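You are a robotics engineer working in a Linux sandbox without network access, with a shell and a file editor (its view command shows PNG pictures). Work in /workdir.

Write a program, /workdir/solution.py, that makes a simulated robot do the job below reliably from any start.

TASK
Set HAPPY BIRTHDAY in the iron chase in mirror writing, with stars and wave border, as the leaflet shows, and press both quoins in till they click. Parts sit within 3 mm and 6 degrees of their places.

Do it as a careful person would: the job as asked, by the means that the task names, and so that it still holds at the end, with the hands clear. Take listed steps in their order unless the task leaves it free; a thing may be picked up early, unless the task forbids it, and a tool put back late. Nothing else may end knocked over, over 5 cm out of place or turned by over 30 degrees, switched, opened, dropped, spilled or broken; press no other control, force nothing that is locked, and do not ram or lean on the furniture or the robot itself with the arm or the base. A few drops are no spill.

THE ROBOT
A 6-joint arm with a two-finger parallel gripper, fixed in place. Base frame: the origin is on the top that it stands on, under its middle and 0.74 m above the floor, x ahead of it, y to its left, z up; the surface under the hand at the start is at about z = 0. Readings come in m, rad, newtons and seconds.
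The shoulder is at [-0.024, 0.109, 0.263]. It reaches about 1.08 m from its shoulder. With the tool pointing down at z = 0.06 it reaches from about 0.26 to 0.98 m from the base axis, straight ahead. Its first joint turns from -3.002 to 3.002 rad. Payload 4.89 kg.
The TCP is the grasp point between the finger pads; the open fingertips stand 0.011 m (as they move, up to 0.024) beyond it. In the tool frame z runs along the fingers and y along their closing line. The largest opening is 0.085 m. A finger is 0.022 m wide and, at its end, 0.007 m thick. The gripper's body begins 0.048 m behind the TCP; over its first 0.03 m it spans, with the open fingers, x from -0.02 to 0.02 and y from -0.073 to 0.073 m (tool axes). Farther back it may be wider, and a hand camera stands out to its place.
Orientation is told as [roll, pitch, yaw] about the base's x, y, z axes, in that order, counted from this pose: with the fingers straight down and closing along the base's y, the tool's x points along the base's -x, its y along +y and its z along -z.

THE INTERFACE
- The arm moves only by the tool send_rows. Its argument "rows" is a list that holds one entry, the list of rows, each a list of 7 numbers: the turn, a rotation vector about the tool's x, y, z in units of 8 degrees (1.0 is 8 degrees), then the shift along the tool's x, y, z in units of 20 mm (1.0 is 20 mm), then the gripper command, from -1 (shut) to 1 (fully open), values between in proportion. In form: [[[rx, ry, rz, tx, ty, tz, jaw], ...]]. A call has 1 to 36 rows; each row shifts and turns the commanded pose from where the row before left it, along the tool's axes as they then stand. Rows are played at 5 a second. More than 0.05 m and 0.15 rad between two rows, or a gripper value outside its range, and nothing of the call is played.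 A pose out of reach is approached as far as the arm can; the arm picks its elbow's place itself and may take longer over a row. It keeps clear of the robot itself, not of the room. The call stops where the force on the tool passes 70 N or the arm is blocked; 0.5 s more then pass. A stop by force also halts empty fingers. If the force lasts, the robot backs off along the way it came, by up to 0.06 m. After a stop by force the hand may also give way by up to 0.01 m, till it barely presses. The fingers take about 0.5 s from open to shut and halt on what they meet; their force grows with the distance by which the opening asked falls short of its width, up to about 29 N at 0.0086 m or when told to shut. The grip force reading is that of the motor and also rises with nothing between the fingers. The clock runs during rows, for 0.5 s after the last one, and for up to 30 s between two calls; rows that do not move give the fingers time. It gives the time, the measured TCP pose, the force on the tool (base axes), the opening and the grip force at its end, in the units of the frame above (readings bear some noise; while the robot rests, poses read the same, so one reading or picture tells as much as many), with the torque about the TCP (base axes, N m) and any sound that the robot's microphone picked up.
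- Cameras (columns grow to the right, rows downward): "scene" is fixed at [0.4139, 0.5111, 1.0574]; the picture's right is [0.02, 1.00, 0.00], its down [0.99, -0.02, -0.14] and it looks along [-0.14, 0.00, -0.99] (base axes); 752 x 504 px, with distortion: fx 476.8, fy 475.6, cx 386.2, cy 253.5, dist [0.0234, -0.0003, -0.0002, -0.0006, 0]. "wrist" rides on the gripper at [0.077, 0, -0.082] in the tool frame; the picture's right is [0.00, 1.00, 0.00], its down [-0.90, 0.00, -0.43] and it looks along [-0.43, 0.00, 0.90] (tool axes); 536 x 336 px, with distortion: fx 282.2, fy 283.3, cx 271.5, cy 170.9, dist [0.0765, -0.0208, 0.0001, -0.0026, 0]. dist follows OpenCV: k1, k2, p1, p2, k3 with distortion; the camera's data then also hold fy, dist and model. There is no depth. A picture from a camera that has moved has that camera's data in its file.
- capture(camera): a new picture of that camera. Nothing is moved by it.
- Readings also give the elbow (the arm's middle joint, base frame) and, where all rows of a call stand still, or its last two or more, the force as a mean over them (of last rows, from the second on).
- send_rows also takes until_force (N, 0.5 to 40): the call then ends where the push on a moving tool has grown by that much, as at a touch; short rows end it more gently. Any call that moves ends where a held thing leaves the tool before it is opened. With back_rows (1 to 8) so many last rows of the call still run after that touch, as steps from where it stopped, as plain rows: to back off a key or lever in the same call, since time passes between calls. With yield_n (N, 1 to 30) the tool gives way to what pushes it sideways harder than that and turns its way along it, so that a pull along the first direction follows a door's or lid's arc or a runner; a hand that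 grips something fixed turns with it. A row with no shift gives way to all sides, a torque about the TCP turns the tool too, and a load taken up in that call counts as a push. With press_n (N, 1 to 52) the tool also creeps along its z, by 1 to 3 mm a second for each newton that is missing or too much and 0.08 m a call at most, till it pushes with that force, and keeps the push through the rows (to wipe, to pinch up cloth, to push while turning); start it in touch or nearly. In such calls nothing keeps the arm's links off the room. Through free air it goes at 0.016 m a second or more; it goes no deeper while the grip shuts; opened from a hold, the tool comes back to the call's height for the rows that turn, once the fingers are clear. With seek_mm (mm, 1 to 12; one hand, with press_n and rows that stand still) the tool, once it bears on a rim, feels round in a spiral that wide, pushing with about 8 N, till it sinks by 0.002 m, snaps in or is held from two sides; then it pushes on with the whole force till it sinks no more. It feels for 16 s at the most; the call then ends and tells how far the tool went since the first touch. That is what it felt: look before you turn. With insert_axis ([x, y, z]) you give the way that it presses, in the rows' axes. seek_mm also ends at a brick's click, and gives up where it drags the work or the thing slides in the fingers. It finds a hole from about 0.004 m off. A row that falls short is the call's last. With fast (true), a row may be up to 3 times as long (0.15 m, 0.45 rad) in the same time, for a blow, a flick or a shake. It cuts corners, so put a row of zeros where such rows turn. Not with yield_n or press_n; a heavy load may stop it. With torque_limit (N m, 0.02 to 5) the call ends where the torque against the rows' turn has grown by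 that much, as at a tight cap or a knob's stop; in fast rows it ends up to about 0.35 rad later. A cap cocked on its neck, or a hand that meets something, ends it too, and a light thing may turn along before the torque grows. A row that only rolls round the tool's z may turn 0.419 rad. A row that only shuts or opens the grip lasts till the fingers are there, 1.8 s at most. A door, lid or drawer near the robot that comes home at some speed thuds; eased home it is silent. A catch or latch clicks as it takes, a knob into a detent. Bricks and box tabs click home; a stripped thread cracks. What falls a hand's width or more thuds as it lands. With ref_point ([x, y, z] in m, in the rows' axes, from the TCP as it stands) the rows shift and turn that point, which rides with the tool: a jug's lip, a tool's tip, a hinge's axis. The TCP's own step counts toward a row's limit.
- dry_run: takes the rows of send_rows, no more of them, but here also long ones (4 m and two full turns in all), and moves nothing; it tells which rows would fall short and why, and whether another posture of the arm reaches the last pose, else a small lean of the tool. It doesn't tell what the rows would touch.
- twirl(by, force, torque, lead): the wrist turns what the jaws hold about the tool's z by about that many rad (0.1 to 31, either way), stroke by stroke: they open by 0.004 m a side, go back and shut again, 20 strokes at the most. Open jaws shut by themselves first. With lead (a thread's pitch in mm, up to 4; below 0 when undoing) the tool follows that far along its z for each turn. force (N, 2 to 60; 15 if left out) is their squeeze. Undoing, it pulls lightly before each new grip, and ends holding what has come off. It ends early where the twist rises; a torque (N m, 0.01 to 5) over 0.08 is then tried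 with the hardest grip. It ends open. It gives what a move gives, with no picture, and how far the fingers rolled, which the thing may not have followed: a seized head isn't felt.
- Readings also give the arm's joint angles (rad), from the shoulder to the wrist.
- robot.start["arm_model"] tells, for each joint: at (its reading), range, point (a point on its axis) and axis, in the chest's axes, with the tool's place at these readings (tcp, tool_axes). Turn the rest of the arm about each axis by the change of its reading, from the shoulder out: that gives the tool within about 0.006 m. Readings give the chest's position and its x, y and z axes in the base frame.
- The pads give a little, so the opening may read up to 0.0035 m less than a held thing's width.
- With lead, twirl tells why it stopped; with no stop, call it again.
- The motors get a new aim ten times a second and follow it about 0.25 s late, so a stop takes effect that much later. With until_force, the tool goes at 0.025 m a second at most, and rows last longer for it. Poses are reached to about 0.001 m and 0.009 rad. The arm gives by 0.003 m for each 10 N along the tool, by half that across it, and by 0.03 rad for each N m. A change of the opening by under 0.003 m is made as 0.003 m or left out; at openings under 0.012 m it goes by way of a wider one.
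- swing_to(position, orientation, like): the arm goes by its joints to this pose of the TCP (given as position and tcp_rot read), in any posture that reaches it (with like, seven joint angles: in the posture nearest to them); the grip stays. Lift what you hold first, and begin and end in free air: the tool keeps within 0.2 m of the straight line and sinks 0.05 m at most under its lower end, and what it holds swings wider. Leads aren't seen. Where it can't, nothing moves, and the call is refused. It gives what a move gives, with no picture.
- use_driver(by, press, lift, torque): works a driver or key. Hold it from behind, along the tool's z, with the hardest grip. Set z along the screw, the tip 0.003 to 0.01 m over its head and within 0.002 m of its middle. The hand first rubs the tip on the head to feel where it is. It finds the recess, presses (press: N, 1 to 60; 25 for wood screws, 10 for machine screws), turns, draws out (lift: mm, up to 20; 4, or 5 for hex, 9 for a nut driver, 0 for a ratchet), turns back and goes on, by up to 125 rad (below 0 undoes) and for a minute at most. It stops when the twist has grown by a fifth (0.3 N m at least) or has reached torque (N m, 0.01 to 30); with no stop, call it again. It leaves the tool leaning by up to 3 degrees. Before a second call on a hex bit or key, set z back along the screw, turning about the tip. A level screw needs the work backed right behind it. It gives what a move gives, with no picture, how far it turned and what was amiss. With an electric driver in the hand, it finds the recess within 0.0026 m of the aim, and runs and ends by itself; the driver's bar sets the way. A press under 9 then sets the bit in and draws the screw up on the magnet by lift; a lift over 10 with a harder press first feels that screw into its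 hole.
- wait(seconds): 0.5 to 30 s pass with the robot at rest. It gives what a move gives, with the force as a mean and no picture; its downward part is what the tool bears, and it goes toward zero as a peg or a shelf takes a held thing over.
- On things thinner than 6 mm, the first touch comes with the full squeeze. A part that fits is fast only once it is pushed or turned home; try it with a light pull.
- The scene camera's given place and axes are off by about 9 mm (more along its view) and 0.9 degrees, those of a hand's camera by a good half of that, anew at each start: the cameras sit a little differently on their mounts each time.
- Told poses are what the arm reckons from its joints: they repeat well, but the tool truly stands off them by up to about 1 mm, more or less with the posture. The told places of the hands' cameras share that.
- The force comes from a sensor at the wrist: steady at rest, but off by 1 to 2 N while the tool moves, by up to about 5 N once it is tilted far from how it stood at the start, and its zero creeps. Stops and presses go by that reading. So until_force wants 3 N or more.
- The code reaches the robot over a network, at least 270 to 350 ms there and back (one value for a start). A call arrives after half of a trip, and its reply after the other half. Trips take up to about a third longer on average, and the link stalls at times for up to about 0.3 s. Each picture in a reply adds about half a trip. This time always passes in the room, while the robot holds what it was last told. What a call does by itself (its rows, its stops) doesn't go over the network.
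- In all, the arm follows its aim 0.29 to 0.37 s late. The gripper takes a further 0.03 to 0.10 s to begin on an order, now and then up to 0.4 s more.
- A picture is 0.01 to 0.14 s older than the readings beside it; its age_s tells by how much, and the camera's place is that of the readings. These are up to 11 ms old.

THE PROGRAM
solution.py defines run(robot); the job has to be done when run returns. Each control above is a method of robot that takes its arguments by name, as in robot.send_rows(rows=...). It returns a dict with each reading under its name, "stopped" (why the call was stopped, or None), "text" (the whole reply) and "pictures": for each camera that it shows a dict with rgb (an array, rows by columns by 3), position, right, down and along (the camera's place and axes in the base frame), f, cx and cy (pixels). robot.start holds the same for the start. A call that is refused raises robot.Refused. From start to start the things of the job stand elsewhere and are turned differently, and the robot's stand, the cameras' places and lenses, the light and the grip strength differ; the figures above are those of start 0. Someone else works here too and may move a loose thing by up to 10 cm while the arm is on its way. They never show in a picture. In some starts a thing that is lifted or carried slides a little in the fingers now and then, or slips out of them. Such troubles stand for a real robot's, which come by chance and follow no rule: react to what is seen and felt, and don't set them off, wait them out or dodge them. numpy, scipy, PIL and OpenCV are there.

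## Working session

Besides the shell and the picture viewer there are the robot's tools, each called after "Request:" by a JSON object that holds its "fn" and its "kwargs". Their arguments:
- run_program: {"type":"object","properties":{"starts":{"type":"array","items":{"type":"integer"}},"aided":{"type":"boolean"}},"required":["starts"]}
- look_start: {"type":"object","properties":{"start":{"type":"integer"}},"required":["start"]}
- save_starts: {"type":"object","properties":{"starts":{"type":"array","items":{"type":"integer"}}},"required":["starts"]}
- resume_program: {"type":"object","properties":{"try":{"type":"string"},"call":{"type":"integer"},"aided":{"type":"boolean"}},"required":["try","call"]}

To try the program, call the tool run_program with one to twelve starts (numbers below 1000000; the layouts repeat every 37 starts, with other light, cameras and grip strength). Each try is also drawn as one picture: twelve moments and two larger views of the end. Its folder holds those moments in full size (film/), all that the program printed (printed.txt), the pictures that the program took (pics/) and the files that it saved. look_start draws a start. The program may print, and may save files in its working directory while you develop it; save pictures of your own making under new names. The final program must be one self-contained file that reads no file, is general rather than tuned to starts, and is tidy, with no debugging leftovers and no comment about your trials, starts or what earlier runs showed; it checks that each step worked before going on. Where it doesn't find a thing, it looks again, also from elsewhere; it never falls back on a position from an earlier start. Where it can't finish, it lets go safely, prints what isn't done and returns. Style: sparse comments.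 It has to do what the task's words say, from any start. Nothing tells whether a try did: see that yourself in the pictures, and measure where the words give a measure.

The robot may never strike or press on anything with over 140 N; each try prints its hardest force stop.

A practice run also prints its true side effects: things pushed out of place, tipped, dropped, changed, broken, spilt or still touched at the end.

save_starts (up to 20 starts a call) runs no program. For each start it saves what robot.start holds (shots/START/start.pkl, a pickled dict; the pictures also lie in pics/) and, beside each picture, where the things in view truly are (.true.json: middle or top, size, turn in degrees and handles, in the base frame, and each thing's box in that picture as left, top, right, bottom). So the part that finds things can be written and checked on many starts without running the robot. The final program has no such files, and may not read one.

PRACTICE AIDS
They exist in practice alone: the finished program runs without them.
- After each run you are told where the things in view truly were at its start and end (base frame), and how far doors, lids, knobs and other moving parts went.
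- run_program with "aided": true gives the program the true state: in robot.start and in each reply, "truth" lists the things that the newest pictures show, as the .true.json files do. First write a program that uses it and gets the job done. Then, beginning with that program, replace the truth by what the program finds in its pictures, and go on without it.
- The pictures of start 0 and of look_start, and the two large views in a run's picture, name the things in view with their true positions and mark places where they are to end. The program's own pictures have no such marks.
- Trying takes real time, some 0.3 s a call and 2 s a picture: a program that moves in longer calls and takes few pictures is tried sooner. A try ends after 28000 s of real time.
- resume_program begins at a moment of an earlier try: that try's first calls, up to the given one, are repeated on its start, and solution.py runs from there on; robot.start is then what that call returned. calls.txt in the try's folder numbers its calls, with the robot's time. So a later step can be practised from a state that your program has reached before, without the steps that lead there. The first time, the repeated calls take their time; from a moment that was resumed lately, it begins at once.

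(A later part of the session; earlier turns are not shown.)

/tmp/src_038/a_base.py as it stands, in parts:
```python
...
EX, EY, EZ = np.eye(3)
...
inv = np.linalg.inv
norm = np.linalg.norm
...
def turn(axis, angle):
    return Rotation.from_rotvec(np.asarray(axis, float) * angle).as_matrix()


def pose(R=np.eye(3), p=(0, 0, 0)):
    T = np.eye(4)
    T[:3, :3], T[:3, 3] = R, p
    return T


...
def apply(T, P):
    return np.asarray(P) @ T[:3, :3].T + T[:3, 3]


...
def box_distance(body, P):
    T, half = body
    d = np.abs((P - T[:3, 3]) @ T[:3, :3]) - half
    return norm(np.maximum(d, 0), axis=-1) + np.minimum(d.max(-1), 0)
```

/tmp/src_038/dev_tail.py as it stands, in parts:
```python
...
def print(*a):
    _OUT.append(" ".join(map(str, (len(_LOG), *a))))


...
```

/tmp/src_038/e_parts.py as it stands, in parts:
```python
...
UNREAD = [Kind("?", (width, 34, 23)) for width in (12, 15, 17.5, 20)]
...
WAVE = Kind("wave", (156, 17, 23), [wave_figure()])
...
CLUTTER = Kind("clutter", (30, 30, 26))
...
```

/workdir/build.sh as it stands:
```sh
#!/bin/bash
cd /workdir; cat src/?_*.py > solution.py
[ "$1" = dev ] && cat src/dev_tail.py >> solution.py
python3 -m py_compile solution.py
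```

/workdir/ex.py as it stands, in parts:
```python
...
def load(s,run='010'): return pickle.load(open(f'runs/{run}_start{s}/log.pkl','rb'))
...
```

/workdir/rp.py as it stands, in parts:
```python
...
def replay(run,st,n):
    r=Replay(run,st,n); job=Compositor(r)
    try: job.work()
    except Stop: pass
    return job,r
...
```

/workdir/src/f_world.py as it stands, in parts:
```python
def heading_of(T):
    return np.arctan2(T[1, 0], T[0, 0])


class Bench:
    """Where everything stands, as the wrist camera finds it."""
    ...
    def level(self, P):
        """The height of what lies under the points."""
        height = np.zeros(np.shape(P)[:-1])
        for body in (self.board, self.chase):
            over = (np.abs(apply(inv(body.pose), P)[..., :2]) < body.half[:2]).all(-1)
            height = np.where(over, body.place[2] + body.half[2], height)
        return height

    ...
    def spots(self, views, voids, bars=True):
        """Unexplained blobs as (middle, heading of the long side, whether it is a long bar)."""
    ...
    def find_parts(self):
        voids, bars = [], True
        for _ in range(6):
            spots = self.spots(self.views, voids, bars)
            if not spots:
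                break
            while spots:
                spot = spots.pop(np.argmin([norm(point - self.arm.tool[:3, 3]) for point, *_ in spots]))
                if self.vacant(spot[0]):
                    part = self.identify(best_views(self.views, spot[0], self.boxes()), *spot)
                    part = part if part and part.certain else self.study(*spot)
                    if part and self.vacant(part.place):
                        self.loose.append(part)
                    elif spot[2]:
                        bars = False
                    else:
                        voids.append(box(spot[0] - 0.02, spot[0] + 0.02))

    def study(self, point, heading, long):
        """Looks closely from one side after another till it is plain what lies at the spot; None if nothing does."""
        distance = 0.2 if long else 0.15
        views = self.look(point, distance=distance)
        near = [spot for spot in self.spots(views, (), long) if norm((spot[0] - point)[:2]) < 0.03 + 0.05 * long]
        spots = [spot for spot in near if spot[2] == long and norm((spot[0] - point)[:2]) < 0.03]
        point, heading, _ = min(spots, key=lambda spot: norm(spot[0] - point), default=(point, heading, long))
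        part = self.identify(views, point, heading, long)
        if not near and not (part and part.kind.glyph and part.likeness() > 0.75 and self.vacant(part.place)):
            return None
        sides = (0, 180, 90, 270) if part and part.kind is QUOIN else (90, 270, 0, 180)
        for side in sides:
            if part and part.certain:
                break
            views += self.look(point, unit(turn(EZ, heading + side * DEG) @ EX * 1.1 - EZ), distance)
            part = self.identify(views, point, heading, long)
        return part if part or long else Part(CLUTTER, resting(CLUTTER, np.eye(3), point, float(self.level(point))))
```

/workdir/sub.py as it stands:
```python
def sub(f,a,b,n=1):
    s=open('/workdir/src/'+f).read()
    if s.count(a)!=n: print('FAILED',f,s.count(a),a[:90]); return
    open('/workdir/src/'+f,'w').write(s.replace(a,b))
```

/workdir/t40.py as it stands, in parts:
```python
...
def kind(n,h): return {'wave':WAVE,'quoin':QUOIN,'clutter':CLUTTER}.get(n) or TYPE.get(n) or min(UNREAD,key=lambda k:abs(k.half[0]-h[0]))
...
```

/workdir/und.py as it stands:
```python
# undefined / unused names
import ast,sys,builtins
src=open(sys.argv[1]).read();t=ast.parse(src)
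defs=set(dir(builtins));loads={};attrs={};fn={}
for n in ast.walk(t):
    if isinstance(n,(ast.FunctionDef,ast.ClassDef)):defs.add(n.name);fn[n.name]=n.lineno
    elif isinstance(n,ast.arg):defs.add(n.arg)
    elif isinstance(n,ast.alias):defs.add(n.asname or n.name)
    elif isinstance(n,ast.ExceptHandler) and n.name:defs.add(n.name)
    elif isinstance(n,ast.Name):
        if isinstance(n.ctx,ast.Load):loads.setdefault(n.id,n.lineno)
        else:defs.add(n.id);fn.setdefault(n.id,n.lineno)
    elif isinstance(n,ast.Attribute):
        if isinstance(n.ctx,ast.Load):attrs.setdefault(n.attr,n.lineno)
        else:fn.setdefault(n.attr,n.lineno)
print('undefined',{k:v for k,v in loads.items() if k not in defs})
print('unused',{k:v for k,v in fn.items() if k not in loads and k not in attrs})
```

```bash
cd /workdir && cat src/h_job.py
```

```text
WAVE_TILT = 4 * DEG


def tipped(kind, angle):
    """A turn about a part's lower right edge that lifts its left end."""
    toe = kind.half * (1, 0, -1)
    return pose(p=toe) @ pose(turn(EY, angle)) @ pose(p=-toe)


class Compositor:
    """Carries out the job, slot by slot."""

    def __init__(self, robot):
        self.arm = Arm(robot)
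        self.bench = Bench(self.arm)
        self.planner = Planner(self.bench)
        self.slots = forme()
        self.setbacks = (Trouble, robot.Refused, ValueError, LookupError, ArithmeticError, cv2.error)
        self.held = self.grasp = self.in_hand = None
        self.focus, self.proofed, self.bias = None, False, {}

    @property
    def empty(self):
        return [slot for slot in self.slots if slot not in self.bench.placed]

    @property
    def unlocked(self):
        return [slot for slot in self.slots if slot.kind is QUOIN and slot.channel not in self.bench.locked]

    @property
    def gripping(self):
        return self.held is not None and abs(self.arm.opening - self.grasp.width) < 0.005

    def touched(self, path, **options):
        """Follows the path; tells whether a touch ended the move."""
        start, stopped = self.arm.aim, self.arm.follow(path, **options)
        if stopped and any(reason in stopped for reason in ("left the tool", "blocked", "out of reach")):
            if "left the tool" not in stopped:
                self.arm.shun(path[-1])
                self.arm.back_out([start, *path])
            raise Trouble(stopped)
        return bool(stopped)

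    def feel(self, goal, force, step=0.001):
        return self.touched(self.arm.line(self.arm.aim, goal, step), until_force=force)

    def descend(self, above, goal, force):
        return self.touched(self.arm.line(self.arm.aim, above) + self.arm.line(above, goal, 0.005), until_force=force)

    def rise(self):
        self.touched(self.arm.line(self.arm.aim, hover(self.arm.aim), 0.015))

    def take(self, part, grasp):
        """Picks the part up; gives False if a last look shows that the plan has to be made anew."""
        arm, bench, planned = self.arm, self.bench, part.pose
        self.focus = part.place
        arm.travel(hover(planned @ grasp.tool), bench.boxes(), grasp.opening)
        view = bench.snap()
        seen = bench.confirm(part, [view])
        if not seen and not bench.confirm(part, bench.look(part.place)):
            bench.loose.remove(part)
            raise Trouble(f"'{part.kind.name}' is not where it was")
        if displacement(part.half, part.pose, planned) > 0.004 or (seen and bench.misread(part, view)):
            return False
        goal = part.pose @ grasp.tool
        if not seen:
            arm.travel(hover(goal), bench.boxes(), grasp.opening)
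        bench.loose.remove(part)
        self.descend(hover(goal), goal, 8)
        if norm((arm.tool - goal)[:3, 3]) > 0.003:
            arm.shun(goal)
            raise Trouble("the fingers met something")
        in_hand = inv(arm.tool) @ part.pose
        arm.grip(0)
        least = 2 * part.half.min() if grasp.askew else grasp.width
        if not least - 0.0045 < arm.opening < grasp.width + 0.0045:
            arm.grip(max(grasp.opening, arm.opening + 0.008))
            arm.shun(goal)
            raise Trouble(f"'{part.kind.name}' is not between the fingers as planned")
        R, p = in_hand[:3, :3], in_hand[:3, 3]
        closing = EY if grasp.askew else R[:, np.abs(R[1]).argmax()]
        self.held, self.grasp, grasp.width = part, grasp, arm.opening
        self.hold(pose(align(closing * np.sign(closing[1]), EY) @ R, p * (1, 0, 1)))
        self.rise()
        return True

    def hold(self, in_hand):
        self.in_hand, self.arm.load = in_hand, as_balls(self.held.half, in_hand)

    def inspect(self):
        """Pictures the held part, and notes it if it has slid between the fingers."""
        view, tool, part = self.bench.snap(), self.arm.tool, self.held
        if not self.gripping:
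            raise Trouble("the held thing left the tool")
        seen = Part(part.kind, tool @ self.in_hand, [view])
        seen.fit((12, 10, 7, 5, 3, 2, 2), (0.002, 0.1, 0.002, 0.003, 0.001, 0.003), tool[:3, :3])
        slid = departure(inv(tool) @ seen.pose, self.in_hand)
        if seen.shown() and (norm(slid[3:]) > 0.004 or abs(slid[1]) > (0.03 if part.kind is WAVE else 0.12)):
            self.hold(nudged(self.in_hand, slid * (0, 1, 0, 1, 0, 1)))
        return view

    def let_go(self):
        T = self.arm.tool @ self.in_hand
        self.held, self.arm.load = None, np.zeros((0, 4))
        self.arm.grip(self.grasp.width + 0.008)
        self.rise()
        return T

    def put_down(self, landing):
        arm, bench, part = self.arm, self.bench, self.held
        arm.travel(hover(landing @ inv(self.in_hand)), bench.boxes())
        self.inspect()
        self.focus, goal = landing[:3, 3], landing @ inv(self.in_hand)
        self.descend(hover(goal), shifted(goal, 0.007 * EZ), 8)
        if (arm.tool - goal)[2, 3] > (0.022 if self.grasp.askew else 0.011):
            raise Trouble("something is in the way of putting a part down")
        self.feel(shifted(goal, -0.006 * EZ), 3)
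        T = self.let_go()
        long = T[:3, int(part.kind is not WAVE)]
        if part.kind is WAVE and abs(long[2]) > 0.9:
            part.pose, part.flat = resting(WAVE, landing[:3, :3], T[:3, 3], float(bench.level(T[:3, 3]))), True
        else:
            bench.views = []
            part = bench.study(T[:3, 3], np.arctan2(long[1], long[0]), part.kind is WAVE)
        if part is None:
            raise Trouble("a part is not where it was put down")
        part.staged = True
        bench.loose.append(part)

    def push(self, part, start, end):
        """Pushes the part along with the shut fingertips, then finds it again."""
        arm, bench = self.arm, self.bench
        self.focus = part.place
        arm.travel(hover(start), bench.boxes(), 0)
        bench.loose.remove(part)
        if self.feel(start, 6, 0.005):
            arm.shun(start)
            raise Trouble("the fingers met something")
        self.feel(end, 6, 0.005)
        way = (arm.tool - start)[:3, 3]
        self.touched([shifted(arm.aim, -0.004 * unit(way))])
        self.rise()
        self.focus = part.place + way
        bench.search(self.focus)

    def steer(self, goal, normal):
        """Trims the hand's place across the normal till it reads as the goal does."""
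        arm = self.arm
        for _ in range(3):
            miss = (goal - arm.tool)[:3, 3]
            miss -= normal * (miss @ normal)
            if norm(miss) < 0.001 and abs(miss @ self.bench.chase.pose[:3, 1]) < 0.0003:
                break
            self.touched([shifted(arm.aim, 0.8 * miss)])

    def offset(self, slot, point=(0, 0, 0)):
        """How far a point of the held part is from where it belongs, in the chase's axes."""
        return apply(inv(self.bench.chase.pose @ slot.seat) @ self.arm.tool @ self.in_hand, point) - point

    def sink(self, slot, height, point):
        """Lowers the held part till the point is that far above its place, feeling for the channel on the way."""
        arm, normal = self.arm, self.bench.chase.pose[:3, 2]
        for force in (4, 8):
            if self.offset(slot, point)[2] > height + 0.0025:
                self.feel(shifted(arm.aim, normal * (height - self.offset(slot, point)[2])), force)
        if self.offset(slot, point)[2] > DEPTH / 2:
            self.touched([arm.aim] * 3, press_n=8, seek_mm=3, insert_axis=list(-normal @ arm.aim[:3, :3]))
        return self.offset(slot, point)[2] < DEPTH / 2

    def slide(self, slot):
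        """Eases the held part off what it bears on, and slides it to the right till it touches."""
        arm, (right, _, normal) = self.arm, self.bench.chase.pose[:3, :3].T
        for force, enough in ((3.5, -0.0015 if slot.kind is not WAVE else 1), (6, -0.005), (7, -0.005)):
            if self.offset(slot)[0] < -0.003:
                self.touched([shifted(arm.aim, arm.give + normal * 0.0012)])
            self.feel(shifted(arm.aim, right * (0.0025 - self.offset(slot)[0])), force)
            if self.offset(slot)[0] > enough:
                return True
        return False

    def lay_wave(self, slot):
        """Swings the wave's left end down into the channel and pushes it to the floor."""
        arm, normal = self.arm, self.bench.chase.pose[:3, 2]
        start = arm.aim @ self.in_hand
        self.touched([start @ tipped(WAVE, -a) @ inv(self.in_hand) for a in np.linspace(0, WAVE_TILT, 13)], until_force=8)
        for force in (8, 12):
            self.feel(shifted(arm.aim, -normal * (self.offset(slot)[2] + 0.002)), force)
            if self.offset(slot)[2] < 0.0025:
                return True
            self.slide(slot)
        return False

    def enter(self, slot, gap):
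        """Lowers the held part by the gap left of its place, the wave right end first; tells whether it went in."""
        arm, bench, kind = self.arm, self.bench, slot.kind
        toe, roll = kind.half * (1, 0, -1), self.grasp.tool[1, 1] > 0
        bias = self.bias.get(roll, self.bias.get(not roll, 0))
        lead = pose(p=(-gap, bias, 0)) @ tipped(kind, WAVE_TILT * (kind is WAVE))

        def held_at(height):
            return bench.chase.pose @ slot.seat @ pose(p=EZ * height) @ lead @ inv(self.in_hand)

        arm.travel(held_at(0.04), bench.boxes())
        self.focus = bench.chase.place
        view = self.inspect()
        slid = departure(self.in_hand, inv(self.grasp.tool))
        if norm(slid[3:]) > 0.009 or norm(slid[:3]) > 0.2:
            raise Trouble(f"'{kind.name}' has slid between the fingers")
        if not bench.follow_chase([view], [(arm.tool @ self.in_hand, kind.half)]):
            if not bench.follow_chase(bench.looks(bench.chase.place, (0.3, -0.3), 0.22)):
                raise Trouble("the chase is not where it was")
            arm.travel(held_at(0.04), bench.boxes())
        brink = held_at(DEPTH + 0.004)
        self.descend(held_at(0.035), brink, 7)
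        if self.offset(slot, toe)[2] > DEPTH + 0.008:
            return False
        self.steer(brink, bench.chase.pose[:3, 2])
        aimed = self.offset(slot, toe)[1]
        if not self.sink(slot, 0.003 if kind is WAVE else -0.001, toe):
            return False
        guided = self.offset(slot, toe)[1] - aimed
        middle = aimed + guided + np.sign(guided) * 0.0004 * (abs(guided) > 0.0006)
        self.bias[roll] = np.clip(0.3 * bias + 0.7 * middle, -0.0025, 0.0025)
        return True

    def insert(self, slot):
        """Sets the held part in the slot, and checks how it sits."""
        arm, bench, part = self.arm, self.bench, self.held
        for gap in np.array((0, 1, -1) if part.kind is QUOIN else (5, 8, 11)) * MM:
            home = self.enter(slot, gap) and (part.kind is QUOIN or self.slide(slot))
            if home and (part.kind is not WAVE or self.lay_wave(slot)):
                break
            self.touched(arm.line(arm.aim, shifted(arm.aim, 0.03 * bench.chase.pose[:3, 2]), 0.01))
        else:
            raise Trouble(f"'{part.kind.name}' does not go into its channel")
        self.proofed, released = False, self.let_go()
        part.pose, part.flat, bench.placed[slot] = bench.chase.pose @ slot.seat, False, part
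        view = bench.snap()
        bench.follow_chase([view])
        if not bench.seated(slot, [view]) and not bench.checked_closely(slot):
            part.pose = released
            bench.loose.append(bench.placed.pop(slot))
            raise Trouble(f"'{part.kind.name}' does not sit in its place")

    def press(self, slot):
        """Presses the quoin in with the shut fingertips till it clicks."""
        arm, bench = self.arm, self.bench
        self.focus, clicks = bench.chase.place, arm.clicks
        top = bench.chase.pose @ slot.seat @ pose(p=(-0.001, 0, QUOIN.half[2] + 0.01))
        turns = lattice((0, -12, 12), (0, -12, 12), (90, -90)) * DEG
        tools = np.array([top @ pose(turn(EX, a) @ turn(EY, b) @ turn(EZ, c) @ DOWN) for a, b, c in turns])
        tools = tools @ pose(p=-EZ * fingertip(0))
        blocked = np.minimum(arm.clearance(tools, 0), arm.clearance(hover(tools), 0)) < 0.002
        goal = tools[(arm.effort(tools) + 100 * blocked + 60 * norm(turns[:, :2], axis=1)).argmin()]
        arm.travel(hover(goal), bench.boxes(), 0)
        if not self.feel(goal, 8, 0.005):
            self.steer(goal, top[:3, 2])
            self.feel(shifted(arm.aim, -0.014 * top[:3, 2]), 6)
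        for force in (25, 35, 45):
            self.touched([arm.aim] * 8, press_n=force)
            if arm.clicks > clicks:
                bench.locked.add(slot.channel)
                break
        self.rise()
        if slot.channel not in bench.locked:
            raise Trouble("the quoin did not click")

    def shift(self, part):
        """Moves the part to a free place, turning it toward upright; else pushes it, or makes room round it."""
        bench, planner = self.bench, self.planner
        wanted = {slot.kind: slot for slot in reversed(self.empty)}
        slot = wanted.get(part.kind)
        plan = planner.transfer(part, slot)
        if not plan:
            stroke = planner.shove(part, slot)
            if stroke:
                self.push(part, *stroke)
                return
        neighbours = [other for other in bench.loose if other is not part and (other.kind in wanted or other.kind in UNREAD)
                      and not other.staged and box_distance(part.box, other.place) < 0.09]
        mover = part
        while not plan and neighbours:
            mover = min(neighbours, key=lambda other: box_distance(part.box, other.place))
            neighbours.remove(mover)
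            plan = planner.transfer(mover, wanted.get(mover.kind))
        if not plan:
            mover, plan = part, planner.fetch(part, slot)
        if not plan:
            part.sure, self.focus = False, part.place
            self.arm.shunned.clear()
            raise Trouble(f"'{part.kind.name}' cannot be taken where it lies")
        grasp, landing = plan
        if self.take(mover, grasp):
            self.put_down(landing)

    def candidates(self, slot):
        """The loose parts of the slot's kind, or else the blocks that are not read yet."""
        fitting = [part for part in self.bench.loose if part.kind is slot.kind]
        unread = [part for part in self.bench.loose if part.kind in UNREAD and slot.kind in TYPE.values()]
        return sorted(fitting or unread, key=lambda part: (part.edges < 0.2, not part.staged, norm(part.place - self.bench.chase.place)))

    def fill(self, slot):
        """Takes the next step toward filling the slot."""
        if not self.candidates(slot):
            have, need = ([thing.kind for thing in things] for things in (self.bench.loose, self.empty))
            self.bench.reread([part for part in self.bench.loose if have.count(part.kind) > need.count(part.kind)])
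        fitting = self.candidates(slot)
        if not fitting:
            self.focus, self.bench.loose = None, [part for part in self.bench.loose if part.kind not in (*UNREAD, CLUTTER)]
            raise Trouble(f"'{slot.kind.name}' is not found")
        for part in fitting:
            grasp = part.kind is slot.kind and part.up[2] > 0 and self.planner.setting_grasp(part, slot)
            if grasp:
                if self.take(part, grasp):
                    self.insert(slot)
                return
        self.shift(fitting[0])

    def tally(self):
        """Counts as set what sits in its place with no gap to its right; all else in the chase counts as loose."""
        bench, broken = self.bench, set()
        for slot in self.slots:
            if slot.channel in broken and slot in bench.placed:
                bench.loose.append(bench.placed.pop(slot))
            for part in bench.loose if slot.channel not in broken and slot not in bench.placed else ():
                for T in part.equal_poses:
                    if part.kind is slot.kind and slot.holds(inv(bench.chase.pose) @ T):
                        part.pose, bench.placed[slot], self.proofed = T, part, False
            if slot not in bench.placed:
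                broken.add(slot.channel)
        bench.loose = [part for part in bench.loose if part not in bench.placed.values()]

    def step(self):
        bench = self.bench
        self.tally()
        strays = [part for part in bench.loose if part.kind is not CLUTTER and bench.level(part.place) > 0.012]
        if strays and self.empty:
            self.shift(min(strays, key=lambda part: part.place @ bench.chase.pose[:3, 0]))
        elif self.empty:
            self.fill(self.empty[0])
        elif not self.proofed:
            bench.search(bench.chase.place)
            self.proofed = True
        else:
            self.press(self.unlocked[0])

    def lift_clear(self):
        arm = self.arm
        if not self.gripping:
            self.held, arm.load = None, np.zeros((0, 4))
        height = arm.aim[2, 3]
        if height < 0.06 or (height < 0.16 and arm.clearance([hover(arm.aim)], arm.opening) > 0.002):
            arm.move(hover(arm.aim), 0.015)

    def free_hand(self):
        if self.gripping:
            arm, part = self.arm, self.held
            poses, cost = self.planner.landings(part, self.held.up)
            put, boxes = poses @ inv(self.in_hand), self.planner.obstacles(part)
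            blocked = np.minimum(*[arm.clearance(T, self.grasp.opening, boxes) for T in (put, hover(put))]) < 0.001
            self.put_down(poses[(cost + 100 * blocked + 0.2 * arm.effort(put)).argmin()])

    def recover(self, everywhere):
        """Finds out afresh how things stand, and ends with an empty hand."""
        self.lift_clear()
        if everywhere or self.focus is None:
            self.bench.survey()
        else:
            self.bench.search(self.focus)
        if self.held and not self.gripping:
            raise Trouble("the held thing left the tool")
        self.free_hand()

    def work(self):
        """Goes on as long as it gets further."""
        best, idle, lost = 0, 0, True
        while idle < 36 and (self.empty or self.unlocked):
            try:
                if lost:
                    self.recover(idle > 18)
                else:
                    self.step()
                idle, lost = idle + 1, False
            except self.setbacks as trouble:
                print("Looking again:", trouble)
                if self.held and not self.gripping:
                    self.focus = self.arm.tool[:3, 3]
                idle, lost = idle + 3, True
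            done = len(self.bench.placed) + len(self.bench.locked)
            if done > best:
                best, idle = done, 0
                self.arm.shunned.clear()

    def retire(self):
        """Puts down what is held, if need be right under the hand, and lifts the hand clear."""
        arm = self.arm
        try:
            self.lift_clear()
            self.free_hand()
        except self.setbacks:
            if self.gripping:
                arm.move(shifted(arm.aim, -EZ * arm.aim[2, 3]), 0.003, until_force=4)
                self.let_go()
            self.lift_clear()

    def last_look(self):
        bench = self.bench
        views = bench.look(bench.chase.place, distance=0.22) if bench.placed else []
        if views and bench.follow_chase(views):
            for slot in list(bench.placed):
                if bench.seated(slot, views) is False and not bench.checked_closely(slot):
                    del bench.placed[slot]

    def report(self):
        for slot in self.empty:
            print(f"Not done: '{slot.kind.name}' is not set in line {slot.channel + 1}.")
        for slot in self.unlocked:
            print(f"Not done: the quoin of line {slot.channel + 1} is not pressed in.")
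        if not self.empty and not self.unlocked:
            print("The forme is set, and both quoins have clicked.")


def run(robot):
    job = Compositor(robot)
    for stage in (job.work, job.retire, job.last_look):
        try:
            stage()
        except job.setbacks as trouble:
            print("Stopped short:", trouble)
    job.report()
```

```bash
cd /workdir && export OMP_NUM_THREADS=1 && head -30 runs/039_start1040/out.txt | cut -c1-220; cat src/dev_tail.py
```

```text
0 trouble 0.0m
78 part <wave e0.81 L0.96 v4 sure flat > [13.1 82.7 16. ] [   0.    0. 1000.]
78 part <S e0.73 L0.96 v4 sure flat > [-164.9  -84.8   16. ] [  -0.   -0. 1000.]
78 part <quoin e0.75 v3 sure flat > [-166.5   -7.1   13.5] [-1000.    -0.     0.]
78 part <P e0.74 L0.96 v5 sure flat > [-108.8   51.8   16. ] [  -0.   -0. 1000.]
78 part <H e0.81 L0.95 v4 sure flat > [-196.6  110.8   16. ] [  -0.    0. 1000.]
78 part <D e0.73 L0.90 v4 sure flat > [-211.8 -117.6   16. ] [   0.    0. 1000.]
78 part <* e0.69 L0.95 v4 sure flat > [-242.5  126.7   16. ] [   0.   -0. 1000.]
78 part <quoin e0.65 v3 sure flat > [-86.8 121.3  13.5] [-1000.     0.     0.]
78 part <Y e0.83 L0.98 v2 sure flat > [-340.6   98.8   16. ] [   0.    0. 1000.]
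78 part <?15 e0.62 v3 sure > [166.7 157.1   5.5] [-507.2  -12.6 -861.8]
78 part <* e0.65 L0.96 v5 sure flat > [243.2 110.9  16. ] [  -0.    0. 1000.]
78 part <R e0.71 L0.94 v5 sure flat > [296.2 139.7  16. ] [   0.   -0. 1000.]
78 part <N e0.62 L0.96 v2 sure flat > [164.8 -20.   16. ] [  -0.    0. 1000.]
78 part <E e0.87 L0.96 v2 sure flat > [222.3 -20.3  16. ] [  -0.    0. 1000.]
78 part <H e0.73 L0.94 v3 sure flat > [164.7 -84.8  16. ] [   0.   -0. 1000.]
78 part <Y e0.80 L0.97 v3 sure flat > [351.2 -15.3  16. ] [  -0.    0. 1000.]
78 part <A e0.70 L0.96 v2 sure flat > [327.1 -68.1  16. ] [   0.    0. 1000.]
78 part <?15 e0.47 v3 sure > [ 147.8 -169.4    5.6] [947.2   1.1 320.6]
78 part <P e0.69 L0.92 v4 sure flat > [-102.4 -254.5    7. ] [  -0.   -0. 1000.]
78 part <T e0.78 L0.94 v4 sure flat > [-147.8 -242.4    7. ] [   0.   -0. 1000.]
78 part <I e0.66 L0.96 v3 sure flat > [-320.7  -31.9   16. ] [  -0.   -0. 1000.]
78 part <?18 e0.29 v3 sure flat > [129.8  82.5  16. ] [   0.    0. 1000.]
78 part <?18 e0.33 v5 sure flat > [156.8  92.4  16. ] [   0.   -0. 1000.]
78 part <?18 e0.27 v3 sure flat > [91.9 68.  16. ] [  -0.   -0. 1000.]
78 part <?18 e0.32 v5 sure flat > [42.5 49.3 16. ] [  -0.    0. 1000.]
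78 take <* e0.65 L0.96 v5 sure flat > [  -0.    0. 1000.] [243.2 110.9  16. ] lean 1.00 
80 confirm * True <* e0.45 L0.93 v1 flat > [-0.   0.  -0.3 -0.2  0.1 -0. ]
83 grip True 33.8m
88 sink True [-4.5  0.1 -0.2] [-0.2, -1.0, 1.9]


# ---- development wrapper ----
import pickle, time, traceback
np.set_printoptions(precision=1, suppress=True, linewidth=200)
_job = run
_LOG = []


def _fmt(x):
    if isinstance(x, Part):
        like = f" L{x.likeness():.2f}" if x.kind.glyph and x.views else ""
        return f"<{x.kind.name}{round(x.half[0]*2e3) if x.kind.name=='?' else ''} e{x.edges:.2f}{like} v{len(x.views)}{' sure'*bool(x.sure)}{' flat'*bool(x.flat)} {getattr(x,'note',[])[:4] or ''}>"
    if isinstance(x, np.ndarray):
        return str(x * 1e3) if np.abs(x).max() < 1.01 else str(x)
    if isinstance(x, float):
        return f"{x*1e3:.1f}m" if abs(x) < 0.1 else f"{x:.2f}"
    return str(x)


_OUT = []
_print = print


def print(*a):
    _OUT.append(" ".join(map(str, (len(_LOG), *a))))


def log(*a):
    print(*map(_fmt, a))


def _wrap(cls, name, before=None, after=None):
    inner = getattr(cls, name)

    def outer(self, *a, **k):
        memo = before(self, *a, **k) if before else None
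        try:
            out = inner(self, *a, **k)
        except Exception as e:
            if not isinstance(e, Trouble) and name in ("step", "recover"):
                log("EXC", traceback.format_exc())
            raise
        if after:
            after(self, out, memo, *a, **k)
        return out
    setattr(cls, name, outer)


_LAST = {}
_wrap(Part, "shown", after=lambda s, out, m: _LAST.update(seen=s))
_wrap(Compositor, "step")
_wrap(Compositor, "recover", lambda s, *a: log("trouble", float(s.arm.state["time"])),
      lambda s, out, m, *a: [log("part", p, apply(inv(s.bench.board.pose), p.place), p.pose[2, :3]) for p in s.bench.loose])
_wrap(Bench, "confirm", lambda s, p, v: p.pose, lambda s, out, m, p, v: v and log("confirm", p.kind.name, out, _LAST.get("seen"), untwist(inv(m) @ _LAST["seen"].pose)))
_wrap(Bench, "seated", after=lambda s, out, m, slot, v: out is not None and log("seated", slot.kind.name, len(v), out, _LAST.get("seen"), untwist(inv(s.chase.pose @ slot.seat) @ _LAST["seen"].pose)))
_wrap(Bench, "misread", after=lambda s, out, m, p, v: out and log("MISREAD", p))
_wrap(Bench, "follow_chase", lambda s, *a, **k: s.chase.pose, lambda s, out, m, *a, **k: (not out or displacement(CHASE_HALF, m, s.chase.pose) > 0.001) and log("chase", out, untwist(inv(m) @ s.chase.pose)))
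_wrap(Arm, "back_out", lambda s, p: log("BACK OUT", s.state["text"][:400], np.array(s.state["joint angles"]).tolist()))
_wrap(Compositor, "take", lambda s, p, g: log("take", p, p.pose[2, :3], apply(inv(s.bench.board.pose), p.place), "lean", float(-(p.pose @ g.tool)[2, 2]), "ASKEW" * bool(g.askew)),
      lambda s, out, m, p, g: log("grip", out, float(s.arm.opening)))
_wrap(Compositor, "inspect", lambda s: s.in_hand, lambda s, out, m: m is not s.in_hand and log("SLID", departure(s.in_hand, m)))
_wrap(Compositor, "put_down", lambda s, T: log("shift to", T[2, :3], apply(inv(s.bench.board.pose), T[:3, 3])), lambda s, out, m, T: log("staged", s.bench.loose[-1], s.bench.loose[-1].up))
_wrap(Compositor, "push", lambda s, p, a, b: log("shove", p, p.pose[2, :3], apply(inv(s.bench.board.pose), p.place), (b - a)[:3, 3]))
_wrap(Compositor, "sink", after=lambda s, out, m, slot, h, p: log("sink", out, s.offset(slot, p), s.arm.state["force"]))
_wrap(Compositor, "slide", after=lambda s, out, m, slot: log("slide", out, s.offset(slot)))
_wrap(Compositor, "lay_wave", after=lambda s, out, m, slot: log("down", out, s.offset(slot)))
_wrap(Compositor, "press", after=lambda s, out, m, slot: log("pressed", s.bench.locked))


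class _Spy:
    def __init__(self, robot):
        self._r, self.start, self.Refused = robot, robot.start, robot.Refused

    def __getattr__(self, name):
        def call(**k):
            r = getattr(self._r, name)(**k)
            _LOG.append((name, k, r))
            if r.get("heard"):
                log("HEARD", r["heard"])
            return r
        return call


def run(robot):
    t0 = time.process_time()
    try:
        _job(_Spy(robot))
    except Exception:
        print(traceback.format_exc())
    print("time", ([0] + [r["time"] for *_, r in _LOG if "time" in r])[-1], "cpu", round(time.process_time() - t0), "calls", len(_LOG), "pictures", sum(n == "capture" for n, *_ in _LOG))
    open("out.txt", "w").write("\n".join(_OUT))
    _print(sum("Looking again" in x for x in _OUT), "troubles;", *_OUT[-2:])
    if type(robot).__name__ != "Replay":
        for _, _, r in _LOG:
            for p in r.get("pictures", {}).values():
                p.pop("rgb")
        pickle.dump((robot.start, _LOG), open("log.pkl", "wb"))
```

```bash
cd /workdir && export OMP_NUM_THREADS=1 && grep -n -E "Looking|trouble|wave|\?1" runs/039_start1040/out.txt | cut -c1-200 | head -80; ls runs/039_start1040 runs/039_start1040/film; python3 -c "
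import json,glob
f=glob.glob('shots/1040/**/*scene*.true.json',recursive=True);print(f)
for t in json.load(open(f[0])): print(t if not isinstance(t,dict) else {k:t[k] for k in list(t)[:4]})
"
```

```text
1:0 trouble 0.0m
2:78 part <wave e0.81 L0.96 v4 sure flat > [13.1 82.7 16. ] [   0.    0. 1000.]
11:78 part <?15 e0.62 v3 sure > [166.7 157.1   5.5] [-507.2  -12.6 -861.8]
19:78 part <?15 e0.47 v3 sure > [ 147.8 -169.4    5.6] [947.2   1.1 320.6]
23:78 part <?18 e0.29 v3 sure flat > [129.8  82.5  16. ] [   0.    0. 1000.]
24:78 part <?18 e0.33 v5 sure flat > [156.8  92.4  16. ] [   0.   -0. 1000.]
25:78 part <?18 e0.27 v3 sure flat > [91.9 68.  16. ] [  -0.   -0. 1000.]
26:78 part <?18 e0.32 v5 sure flat > [42.5 49.3 16. ] [  -0.    0. 1000.]
69:181 take <?18 e0.32 v5 sure flat > [  -0.    0. 1000.] [42.5 49.3 16. ] lean 1.00 
70:183 confirm ? True <?18 e0.78 v1 flat > [-0.  -0.  13.7 -0.4  0.4 -0. ]
73:194 Looking again: a part is not where it was put down
74:194 trouble 558.00
89:203 confirm ? True <?15 e0.60 v1 > [-17.9 -17.6  10.9   0.3   0.5  -0.4]
91:239 part <wave e0.81 L0.96 v4 sure flat > [13.1 82.7 16. ] [   0.    0. 1000.]
96:239 part <?15 e0.62 v3 sure > [166.7 157.1   5.5] [-507.2  -12.6 -861.8]
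101:239 part <?15 e0.47 v3 sure > [ 147.6 -168.7    5.7] [952.6 -14.9 303.7]
104:239 part <?18 e0.29 v3 sure flat > [129.8  82.5  16. ] [   0.    0. 1000.]
105:239 part <?18 e0.33 v5 sure flat > [156.8  92.4  16. ] [   0.   -0. 1000.]
106:239 part <?18 e0.27 v3 sure flat > [91.9 68.  16. ] [  -0.   -0. 1000.]
108:239 part <?18 e0.41 v3 sure flat > [-216.2   74.3   16. ] [   0.    0. 1000.]
109:239 part <?15 e0.38 v3 sure flat > [-152.    90.6   16. ] [  -0.    0. 1000.]
111:239 part <?18 e0.26 v5 flat > [-254.4   64.2   16. ] [   0.   -0. 1000.]
112:239 part <?15 e0.22 v3 sure flat > [-280.    56.5   21.5] [  -0. 1000.    0.]
113:239 take <?15 e0.47 v3 sure > [952.6 -14.9 303.7] [ 147.6 -168.7    5.7] lean 0.61 
114:241 confirm ? True <?15 e0.60 v1 > [ 18.4 -26.9   3.6   0.2  -0.6   0.4]
118:252 take <?18 e0.27 v3 sure flat > [  -0.   -0. 1000.] [91.9 68.  16. ] lean 1.00 
119:254 confirm ? False <?18 e0.00 v1 flat > [-0.  -0.  11.5  0.1 -1.5 -0. ]
120:256 confirm ? False <?18 e0.01 v1 flat > [-0.  -0.   6.3  1.3  0.7  0. ]
121:256 Looking again: '?' is not where it was
122:256 trouble 813.50
130:265 confirm wave False <wave e0.00 L-0.00 v1 flat > [ -0.   -0.  -10.3   0.4  -0.8   0. ]
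133:265 confirm ? True <?15 e0.67 v1 > [ 37.5 -24.4 -24.8   0.3   1.   -0.1]
137:265 confirm ? False <?18 e0.01 v2 flat > [  -0.    -0.  -100.7   -0.7   -0.6    0. ]
138:265 confirm ? False <?18 e0.01 v2 flat > [ 0.   0.  21.4  1.3 -1.3  0. ]
144:265 part <?15 e0.62 v3 sure > [165.6 156.7   5.3] [-527.2  -57.5 -847.8]
152:265 part <?18 e0.41 v3 sure flat > [-216.2   74.3   16. ] [   0.    0. 1000.]
153:265 part <?15 e0.38 v3 sure flat > [-152.    90.6   16. ] [  -0.    0. 1000.]
155:265 part <?18 e0.26 v5 flat > [-254.4   64.2   16. ] [   0.   -0. 1000.]
156:265 part <?15 e0.22 v3 sure flat > [-280.    56.5   21.5] [  -0. 1000.    0.]
158:265 take <?15 e0.38 v3 sure flat > [  -0.    0. 1000.] [-152.    90.6   16. ] lean 1.00 
159:267 confirm ? True <?15 e0.30 v1 flat > [ 0.  -0.   6.7  0.1 -0.8  0. ]
162:282 staged <?18 e0.39 v3 sure flat > [   0.   -0. 1000.]
163:282 take <?18 e0.39 v3 sure flat > [   0.   -0. 1000.] [ 0.9 90.  16. ] lean 1.00 
164:284 confirm ? True <?18 e0.39 v1 flat > [-0.  -0.   1.5  0.  -0.3 -0. ]
165:285 Looking again: the fingers met something
166:285 trouble 923.00
178:294 confirm ? True <?15 e0.30 v2 > [ 19.2 -29.5 -52.6   0.1   1.2   0. ]
182:294 confirm ? False <?18 e0.00 v1 flat > [ 0.  -0.   2.3 -1.8  1.1 -0. ]
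188:296 part <?15 e0.62 v3 sure > [164.4 156.7   5.2] [-547.8 -101.9 -830.4]
195:296 part <?18 e0.26 v5 flat > [-254.4   64.2   16. ] [   0.   -0. 1000.]
196:296 part <?15 e0.22 v3 sure flat > [-280.    56.5   21.5] [  -0. 1000.    0.]
198:296 part <wave e0.85 L0.93 v2 sure flat > [-58.1  74.   16. ] [  -0.    0. 1000.]
200:296 take <?15 e0.62 v3 sure > [-547.8 -101.9 -830.4] [164.4 156.7   5.2] lean 0.97 
201:298 confirm ? True <?15 e0.60 v1 > [-6.3  3.6 -1.7 -0.6 -2.   0.4]
264:453 take <wave e0.85 L0.93 v2 sure flat > [   0.   -0. 1000.] [-58.1  74.   16. ] lean 1.00 
265:455 confirm wave True <wave e0.82 L0.93 v1 flat > [-0.  -0.  -1.   0.2 -0.2  0. ]
270:470 seated wave 1 True <wave e0.76 L0.94 v1 > [45.3  2.  -1.1  0.7  0.2 -0. ]
306:534 seated wave 2 True <wave e0.82 L0.95 v2 > [6.3 3.5 0.4 0.9 0.1 0.4]
330:553 seated wave 1 True <wave e0.76 L0.96 v1 > [20.1  2.8  1.5  0.7  0.3  0.2]
runs/039_start1040:
calls.txt
film
film.png
log.pkl
out.txt
pics
printed.txt
solution.py

runs/039_start1040/film:
00_0s.png
01_34s.png
02_82s.png
03_168s.png
04_268s.png
05_380s.png
06_476s.png
07_679s.png
08_974s.png
09_1213s.png
10_1436s.png
11_1600s.png
['shots/1040/pics/000_scene.true.json']
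time_s
things
```

```bash
cd /workdir && cat sh.py; ls shots/1040 shots/1040/pics
```

```text
# sh.py run start call... -> v/m.png
exec(open('/workdir/ex.py').read())
run,s=sys.argv[1:3];P=pics(run,s);K=[]
for a in sys.argv[3:]:
    if '-' in a: lo,hi=map(int,a.split('-'));K+=[k for k in P if lo<=k<=hi]
    else: K.append(min(P,key=lambda k:abs(k-int(a))))
ims=[]
for k in K:
    im=cv2.resize(cv2.imread(P[k]),(536,336));cv2.putText(im,str(k),(5,20),0,.7,(0,0,255),2);ims.append(im)
n=3 if len(ims)>4 else 2
while len(ims)%n:ims.append(ims[0]*0)
cv2.imwrite('v/m.png',np.vstack([np.hstack(ims[i:i+n]) for i in range(0,len(ims),n)]));print(K)
shots/1040:
pics
start.pkl

shots/1040/pics:
000_scene.json
000_scene.png
000_scene.true.json
000_wrist.json
000_wrist.png
000_wrist.true.json
```

```bash
cd /workdir && export OMP_NUM_THREADS=1 && python3 sh.py 039 1040 8-78 && python3 -c "
import cv2
im=cv2.imread('v/m.png');print(im.shape);cv2.imwrite('v/m.png',cv2.resize(im,None,fx=.55,fy=.55,interpolation=cv2.INTER_AREA))"
```

```text
[8, 10, 12, 14, 16, 18, 20, 22, 24, 26, 28, 30, 32, 34, 36, 38, 40, 42, 44, 46, 48, 50, 52, 54, 56, 58, 60, 62, 64, 66, 68, 70, 72, 74, 76, 78]
(4032, 1608, 3)
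```

View /workdir/v/m.png

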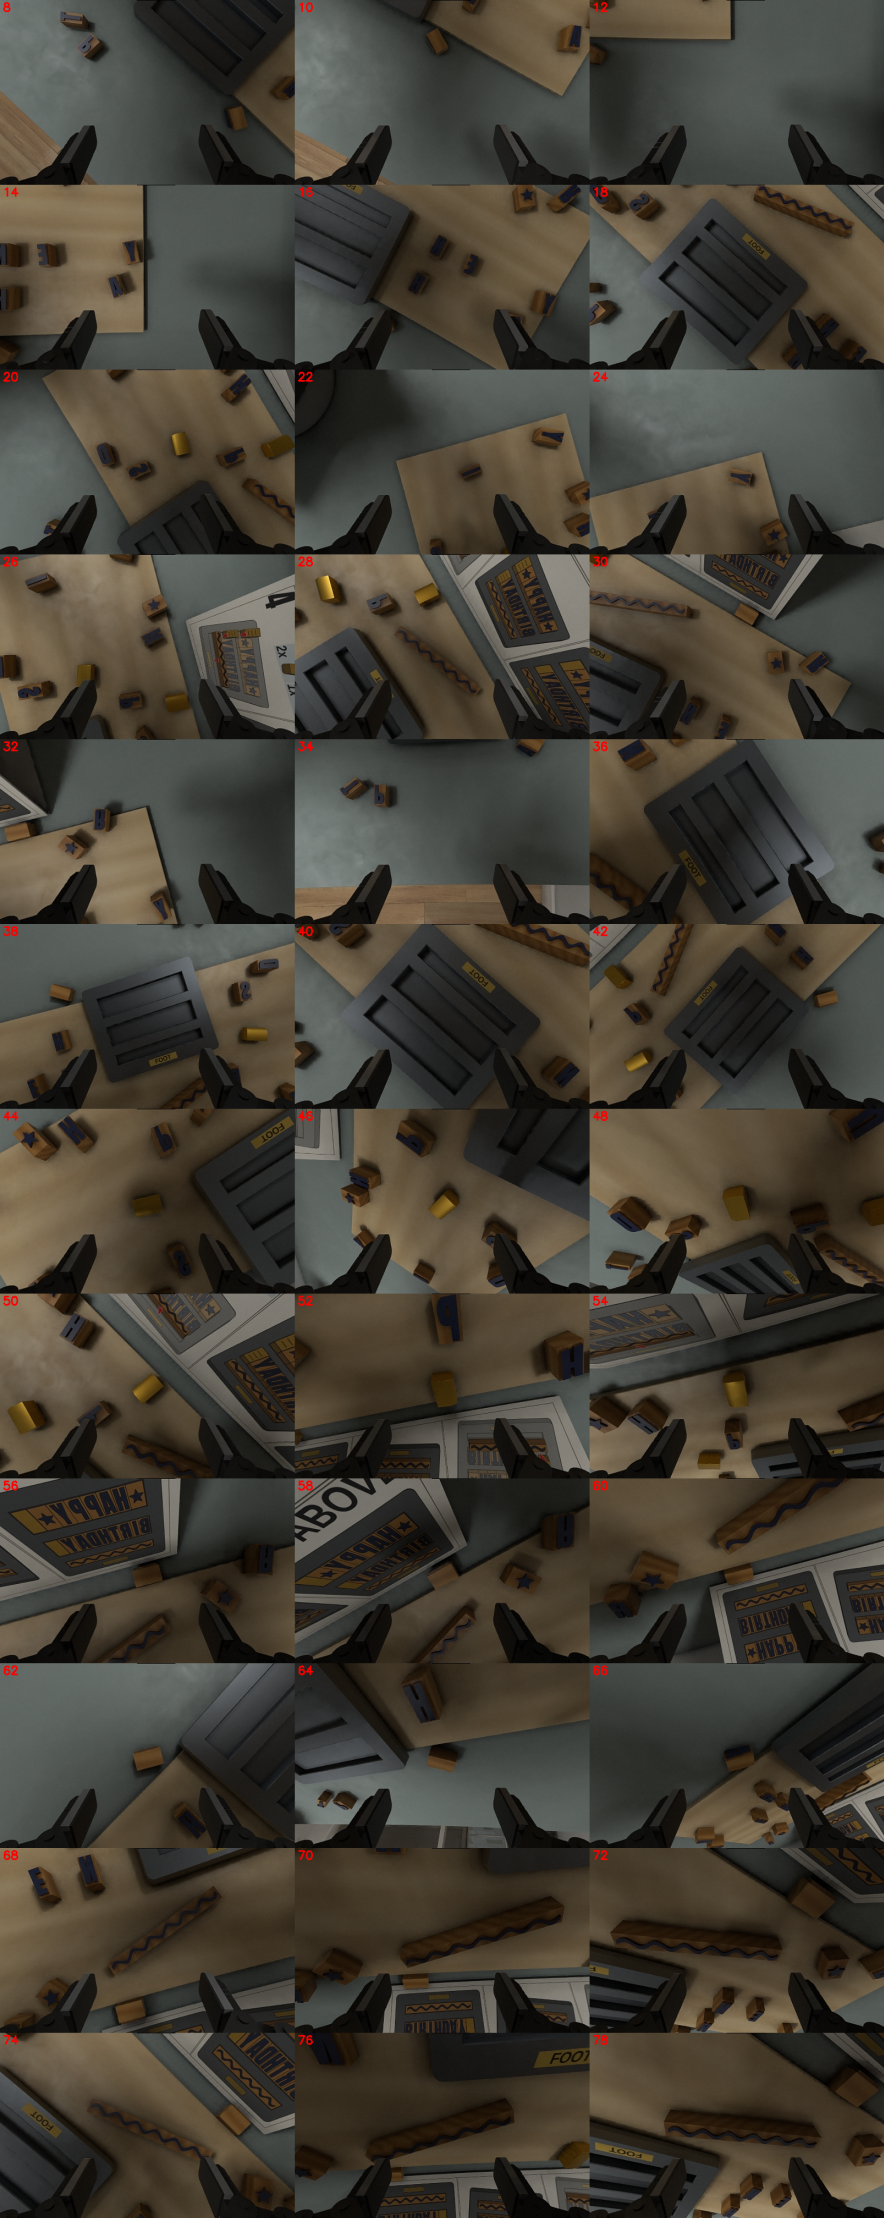

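```bash
cd /workdir && export OMP_NUM_THREADS=1 && python3 - <<'E'
from sub import sub
sub('f_world.py','''                    part = part if part and part.certain else self.study(*spot)
                    if part and''','''                    part = part if part and part.certain else self.study(*spot)
                    part = self.whole(part) if part and part.kind in (*UNREAD, CLUTTER) else part
                    if part and''')
sub('f_world.py','''    def study(self, point, heading, long):''','''    def whole(self, part):
        """The border, whose former place is then forgotten, if the unread part is only a piece of it; else the part."""
        known = self.loose
        self.loose = [other for other in known if other.kind not in (WAVE, CLUTTER, *UNREAD)]
        bars = [spot for spot in self.spots(part.views, ()) if spot[2] and abs((spot[0] - part.place) @ turn(EZ, spot[1]) @ EY) < 0.012]
        self.loose, waves = known, [other for other in known if other.kind is WAVE]
        if not bars or norm((bars[0][0] - part.place)[:2]) > 0.085:
            return part
        return part

    def study(self, point, heading, long):''')
E
grep -n "def pattern_search" -A22 src/d_bench.py; grep -n "def mean_seen" -A6 src/*.py; grep -n "def box_distance" -A8 src/*.py; grep -n "class Body" -A40 src/c_view.py
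```

```text
81:def pattern_search(layers, step, size, angles):
82-    """For each angle the best score and cell; layers pair a map with a pattern as a function of x and y."""
83-    square, found = grid(*[(-size, size + step / 2)] * 2, step), []
84-    for angle in angles:
85-        x, y, _ = np.moveaxis(square @ turn(EZ, angle), -1, 0)
86-        score = sum(cv2.filter2D(np.float32(image), -1, np.float32(pattern(x, y)), borderType=cv2.BORDER_CONSTANT)
87-                    for image, pattern in layers)
88-        found.append((score.max(), angle, np.unravel_index(score.argmax(), score.shape)))
89-    return sorted(found, reverse=True)
90-
91-
92-def find_board(views, near=None):
93-    """The board's rough pose: x points away from the robot, y toward the leaflet."""
94-    step = 0.006
95-    P = grid((-0.8, 1.2), (-1.2, 1.2), step) + EZ * 2 * BOARD_HALF[2]
96-    hue, reach = mosaic(views, "hue", P), norm(P, axis=-1)
97-    bench = np.nanpercentile(hue[:, (reach > 0.3) & (reach < 0.9) & (P[..., 0] > 0)], 15)
98-    wood = mean_seen(np.clip((hue - bench - 0.25) / 0.05, -1, 1))
99-    if near:
100-        wood *= box_distance(near, P) < 0.15
101-
102-    def pattern(x, y):
103-        outside = np.maximum(np.abs(x) - BOARD_HALF[0], np.abs(y) - BOARD_HALF[1])
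src/c_view.py:211:def mean_seen(stack):
src/c_view.py-212-    return np.nansum(stack, 0) / np.maximum(np.isfinite(stack).sum(0), 1)
src/c_view.py-213-
src/c_view.py-214-
src/c_view.py-215-class Body:
src/c_view.py-216-    """A rigid thing's pose, with the pictures that show it and the number and share of edge points found in them."""
src/c_view.py-217-
src/a_base.py:80:def box_distance(body, P):
src/a_base.py-81-    T, half = body
src/a_base.py-82-    d = np.abs((P - T[:3, 3]) @ T[:3, :3]) - half
src/a_base.py-83-    return norm(np.maximum(d, 0), axis=-1) + np.minimum(d.max(-1), 0)
src/a_base.py-84-
src/a_base.py-85-
215:class Body:
216-    """A rigid thing's pose, with the pictures that show it and the number and share of edge points found in them."""
217-
218-    LOOSE = (0.3, 0.3, 0.3, 0.01, 0.01, 0.01)
219-    FLAT = (1e-5, 1e-5, 0.3, 0.02, 0.02, 1e-6)
220-
221-    def __init__(self, T, half, views=()):
222-        self.pose, self.half, self.views = T, half, list(views)
223-        self.flat, self.support, self.edges = False, 0.0, 0.0
224-
225-    @property
226-    def place(self):
227-        return self.pose[:3, 3]
228-
229-    @property
230-    def box(self):
231-        return self.pose, self.half
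232-
233-    def terms(self, view, reach, boxes):
234-        raise NotImplementedError
235-
236-    def fit(self, reaches, spread=None, axes=np.eye(3), boxes=()):
237-        """Draws the model onto the edges; spread tells how far it may turn about and shift along the axes."""
238-        root = np.kron(np.eye(2), axes) / (spread or (self.FLAT if self.flat else self.LOOSE))
239-        start, stiffness = self.pose, root @ root.T
240-        for reach in reaches:
241-            H, b, weights = stiffness, -stiffness @ departure(self.pose, start), np.zeros(0)
242-            for view in self.views:
243-                terms = self.terms(view, reach, boxes)
244-                dH, db = normal_equations(terms, 0.4 * MM if len(self.views) > 1 else 1e-6)
245-                H, b, weights = H + dH[:6, :6], b + db[:6], np.r_[weights, terms[-1][1]]
246-            self.pose = nudged(self.pose, np.linalg.solve(H, b))
247-            self.support, self.edges = weights.sum(), weights.sum() / max(len(weights), 25)
248-        return self
249-
250-
251-def calibrate(views, optics, bodies, reaches):
252-    """Fits the bodies and the camera's mount together."""
253-    spread = [s for body in bodies for s in (body.FLAT if body.flat else body.LOOSE)] + [0.01] * 3 + [0.005] * 3
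254-    stiffness, n = 1 / np.square(spread), 6 * len(bodies)
255-    for reach in reaches:
```

```bash
cd /workdir && export OMP_NUM_THREADS=1 && python3 - <<'E'
from sub import sub
s=open('src/f_world.py').read()
a=s.index('    def whole(self, part):');b=s.index('    def study(self')
s=s[:a]+'''    def whole(self, part):
        """The border, found anew, if the unread part is only a piece of it; else the part."""
        known = self.loose
        self.loose = [other for other in known if other.kind not in (WAVE, CLUTTER, *UNREAD)]
        spots, self.loose = self.spots(part.views, ()), known
        for point, heading, long in spots:
            if long and box_distance((pose(turn(EZ, heading), point), WAVE.half), part.place) < 0.005:
                wave = self.study(point, heading, long)
                if wave and wave.certain and box_distance(wave.box, part.place) < 0.003:
                    self.loose = [other for other in known if other.kind is not WAVE and box_distance(wave.box, other.place) > 0.003]
                    return wave
        return part

'''+s[b:]
open('src/f_world.py','w').write(s)
sub('f_world.py','point, float(self.level(point))))\n','point, float(self.level(point))), views)\n')
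sub('h_job.py','idle < 36 and','idle < 60 and')
E
tail -3 src/f_world.py; cat > t83.py <<'E'
exec(open('rp.py').read())
inner=Bench.whole
def whole(s,p):
    t=time.time();print('whole',s.arm.robot.i,p.kind.name,apply(inv(s.board.pose),p.place)*1e3,len(p.views))
    o=inner(s,p);print('  ->',o.kind.name,round(time.time()-t,1));return o
Bench.whole=whole
st=Bench.study
def study(s,*a):
    print('study',s.arm.robot.i,apply(inv(s.board.pose),a[0])*1e3,np.degrees(a[1]-heading_of(s.board.pose)),a[2]);return st(s,*a)
Bench.study=study
job,r=replay(sys.argv[1],int(sys.argv[2]),int(sys.argv[3]));print(r.i)
E
time python3 t83.py 039 1040 90
```

```text
        return part if part or long else Part(CLUTTER, resting(CLUTTER, np.eye(3), point, float(self.level(point))), views)


study 42 [-165.264   -6.488   15.5  ] -194.76620126788225 False
study 48 [-85.891 120.778  15.5  ] 85.87016665326104 False
study 54 [166.952 157.396   7.034] -183.21568891317827 False
whole 60 ? [166.445 156.985   6.316] 3
  -> ? 1.5
study 60 [ 147.647 -168.778    6.5  ] -206.55078510671916 False
whole 66 ? [ 148.041 -169.158    6.298] 3
  -> ? 1.8
study 66 [120.849  81.514  15.5  ] 9.325758805051207 False
whole 72 ? [129.36   82.851  16.   ] 3
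study 72 [102.   74.   15.5] 21.000000000000004 True
DIFF rows 72
72
real	1m27.032s
user	1m24.529s
sys	0m2.349s
```

```bash
cd /workdir && export OMP_NUM_THREADS=1 && diff -r /tmp/src_038 src | head -50; ./build.sh dev && python3 und.py solution.py; rm -rf /tmp/src_040; cp -r src /tmp/src_040; pgrep -fa python | head
```

```text
diff -r /tmp/src_038/f_world.py src/f_world.py
363a364
>                     part = self.whole(part) if part and part.kind in (*UNREAD, CLUTTER) else part
370a372,384
>     def whole(self, part):
>         """The border, found anew, if the unread part is only a piece of it; else the part."""
>         known = self.loose
>         self.loose = [other for other in known if other.kind not in (WAVE, CLUTTER, *UNREAD)]
>         spots, self.loose = self.spots(part.views, ()), known
>         for point, heading, long in spots:
>             if long and box_distance((pose(turn(EZ, heading), point), WAVE.half), part.place) < 0.005:
>                 wave = self.study(point, heading, long)
>                 if wave and wave.certain and box_distance(wave.box, part.place) < 0.003:
>                     self.loose = [other for other in known if other.kind is not WAVE and box_distance(wave.box, other.place) > 0.003]
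>                     return wave
>         return part
> 
387c401
<         return part if part or long else Part(CLUTTER, resting(CLUTTER, np.eye(3), point, float(self.level(point))))
---
>         return part if part or long else Part(CLUTTER, resting(CLUTTER, np.eye(3), point, float(self.level(point))), views)
diff -r /tmp/src_038/h_job.py src/h_job.py
377c377
<         while idle < 36 and (self.empty or self.unlocked):
---
>         while idle < 60 and (self.empty or self.unlocked):
undefined {}
unused {'lettering': 435, '__getattr__': 2177, '_': 363}
```

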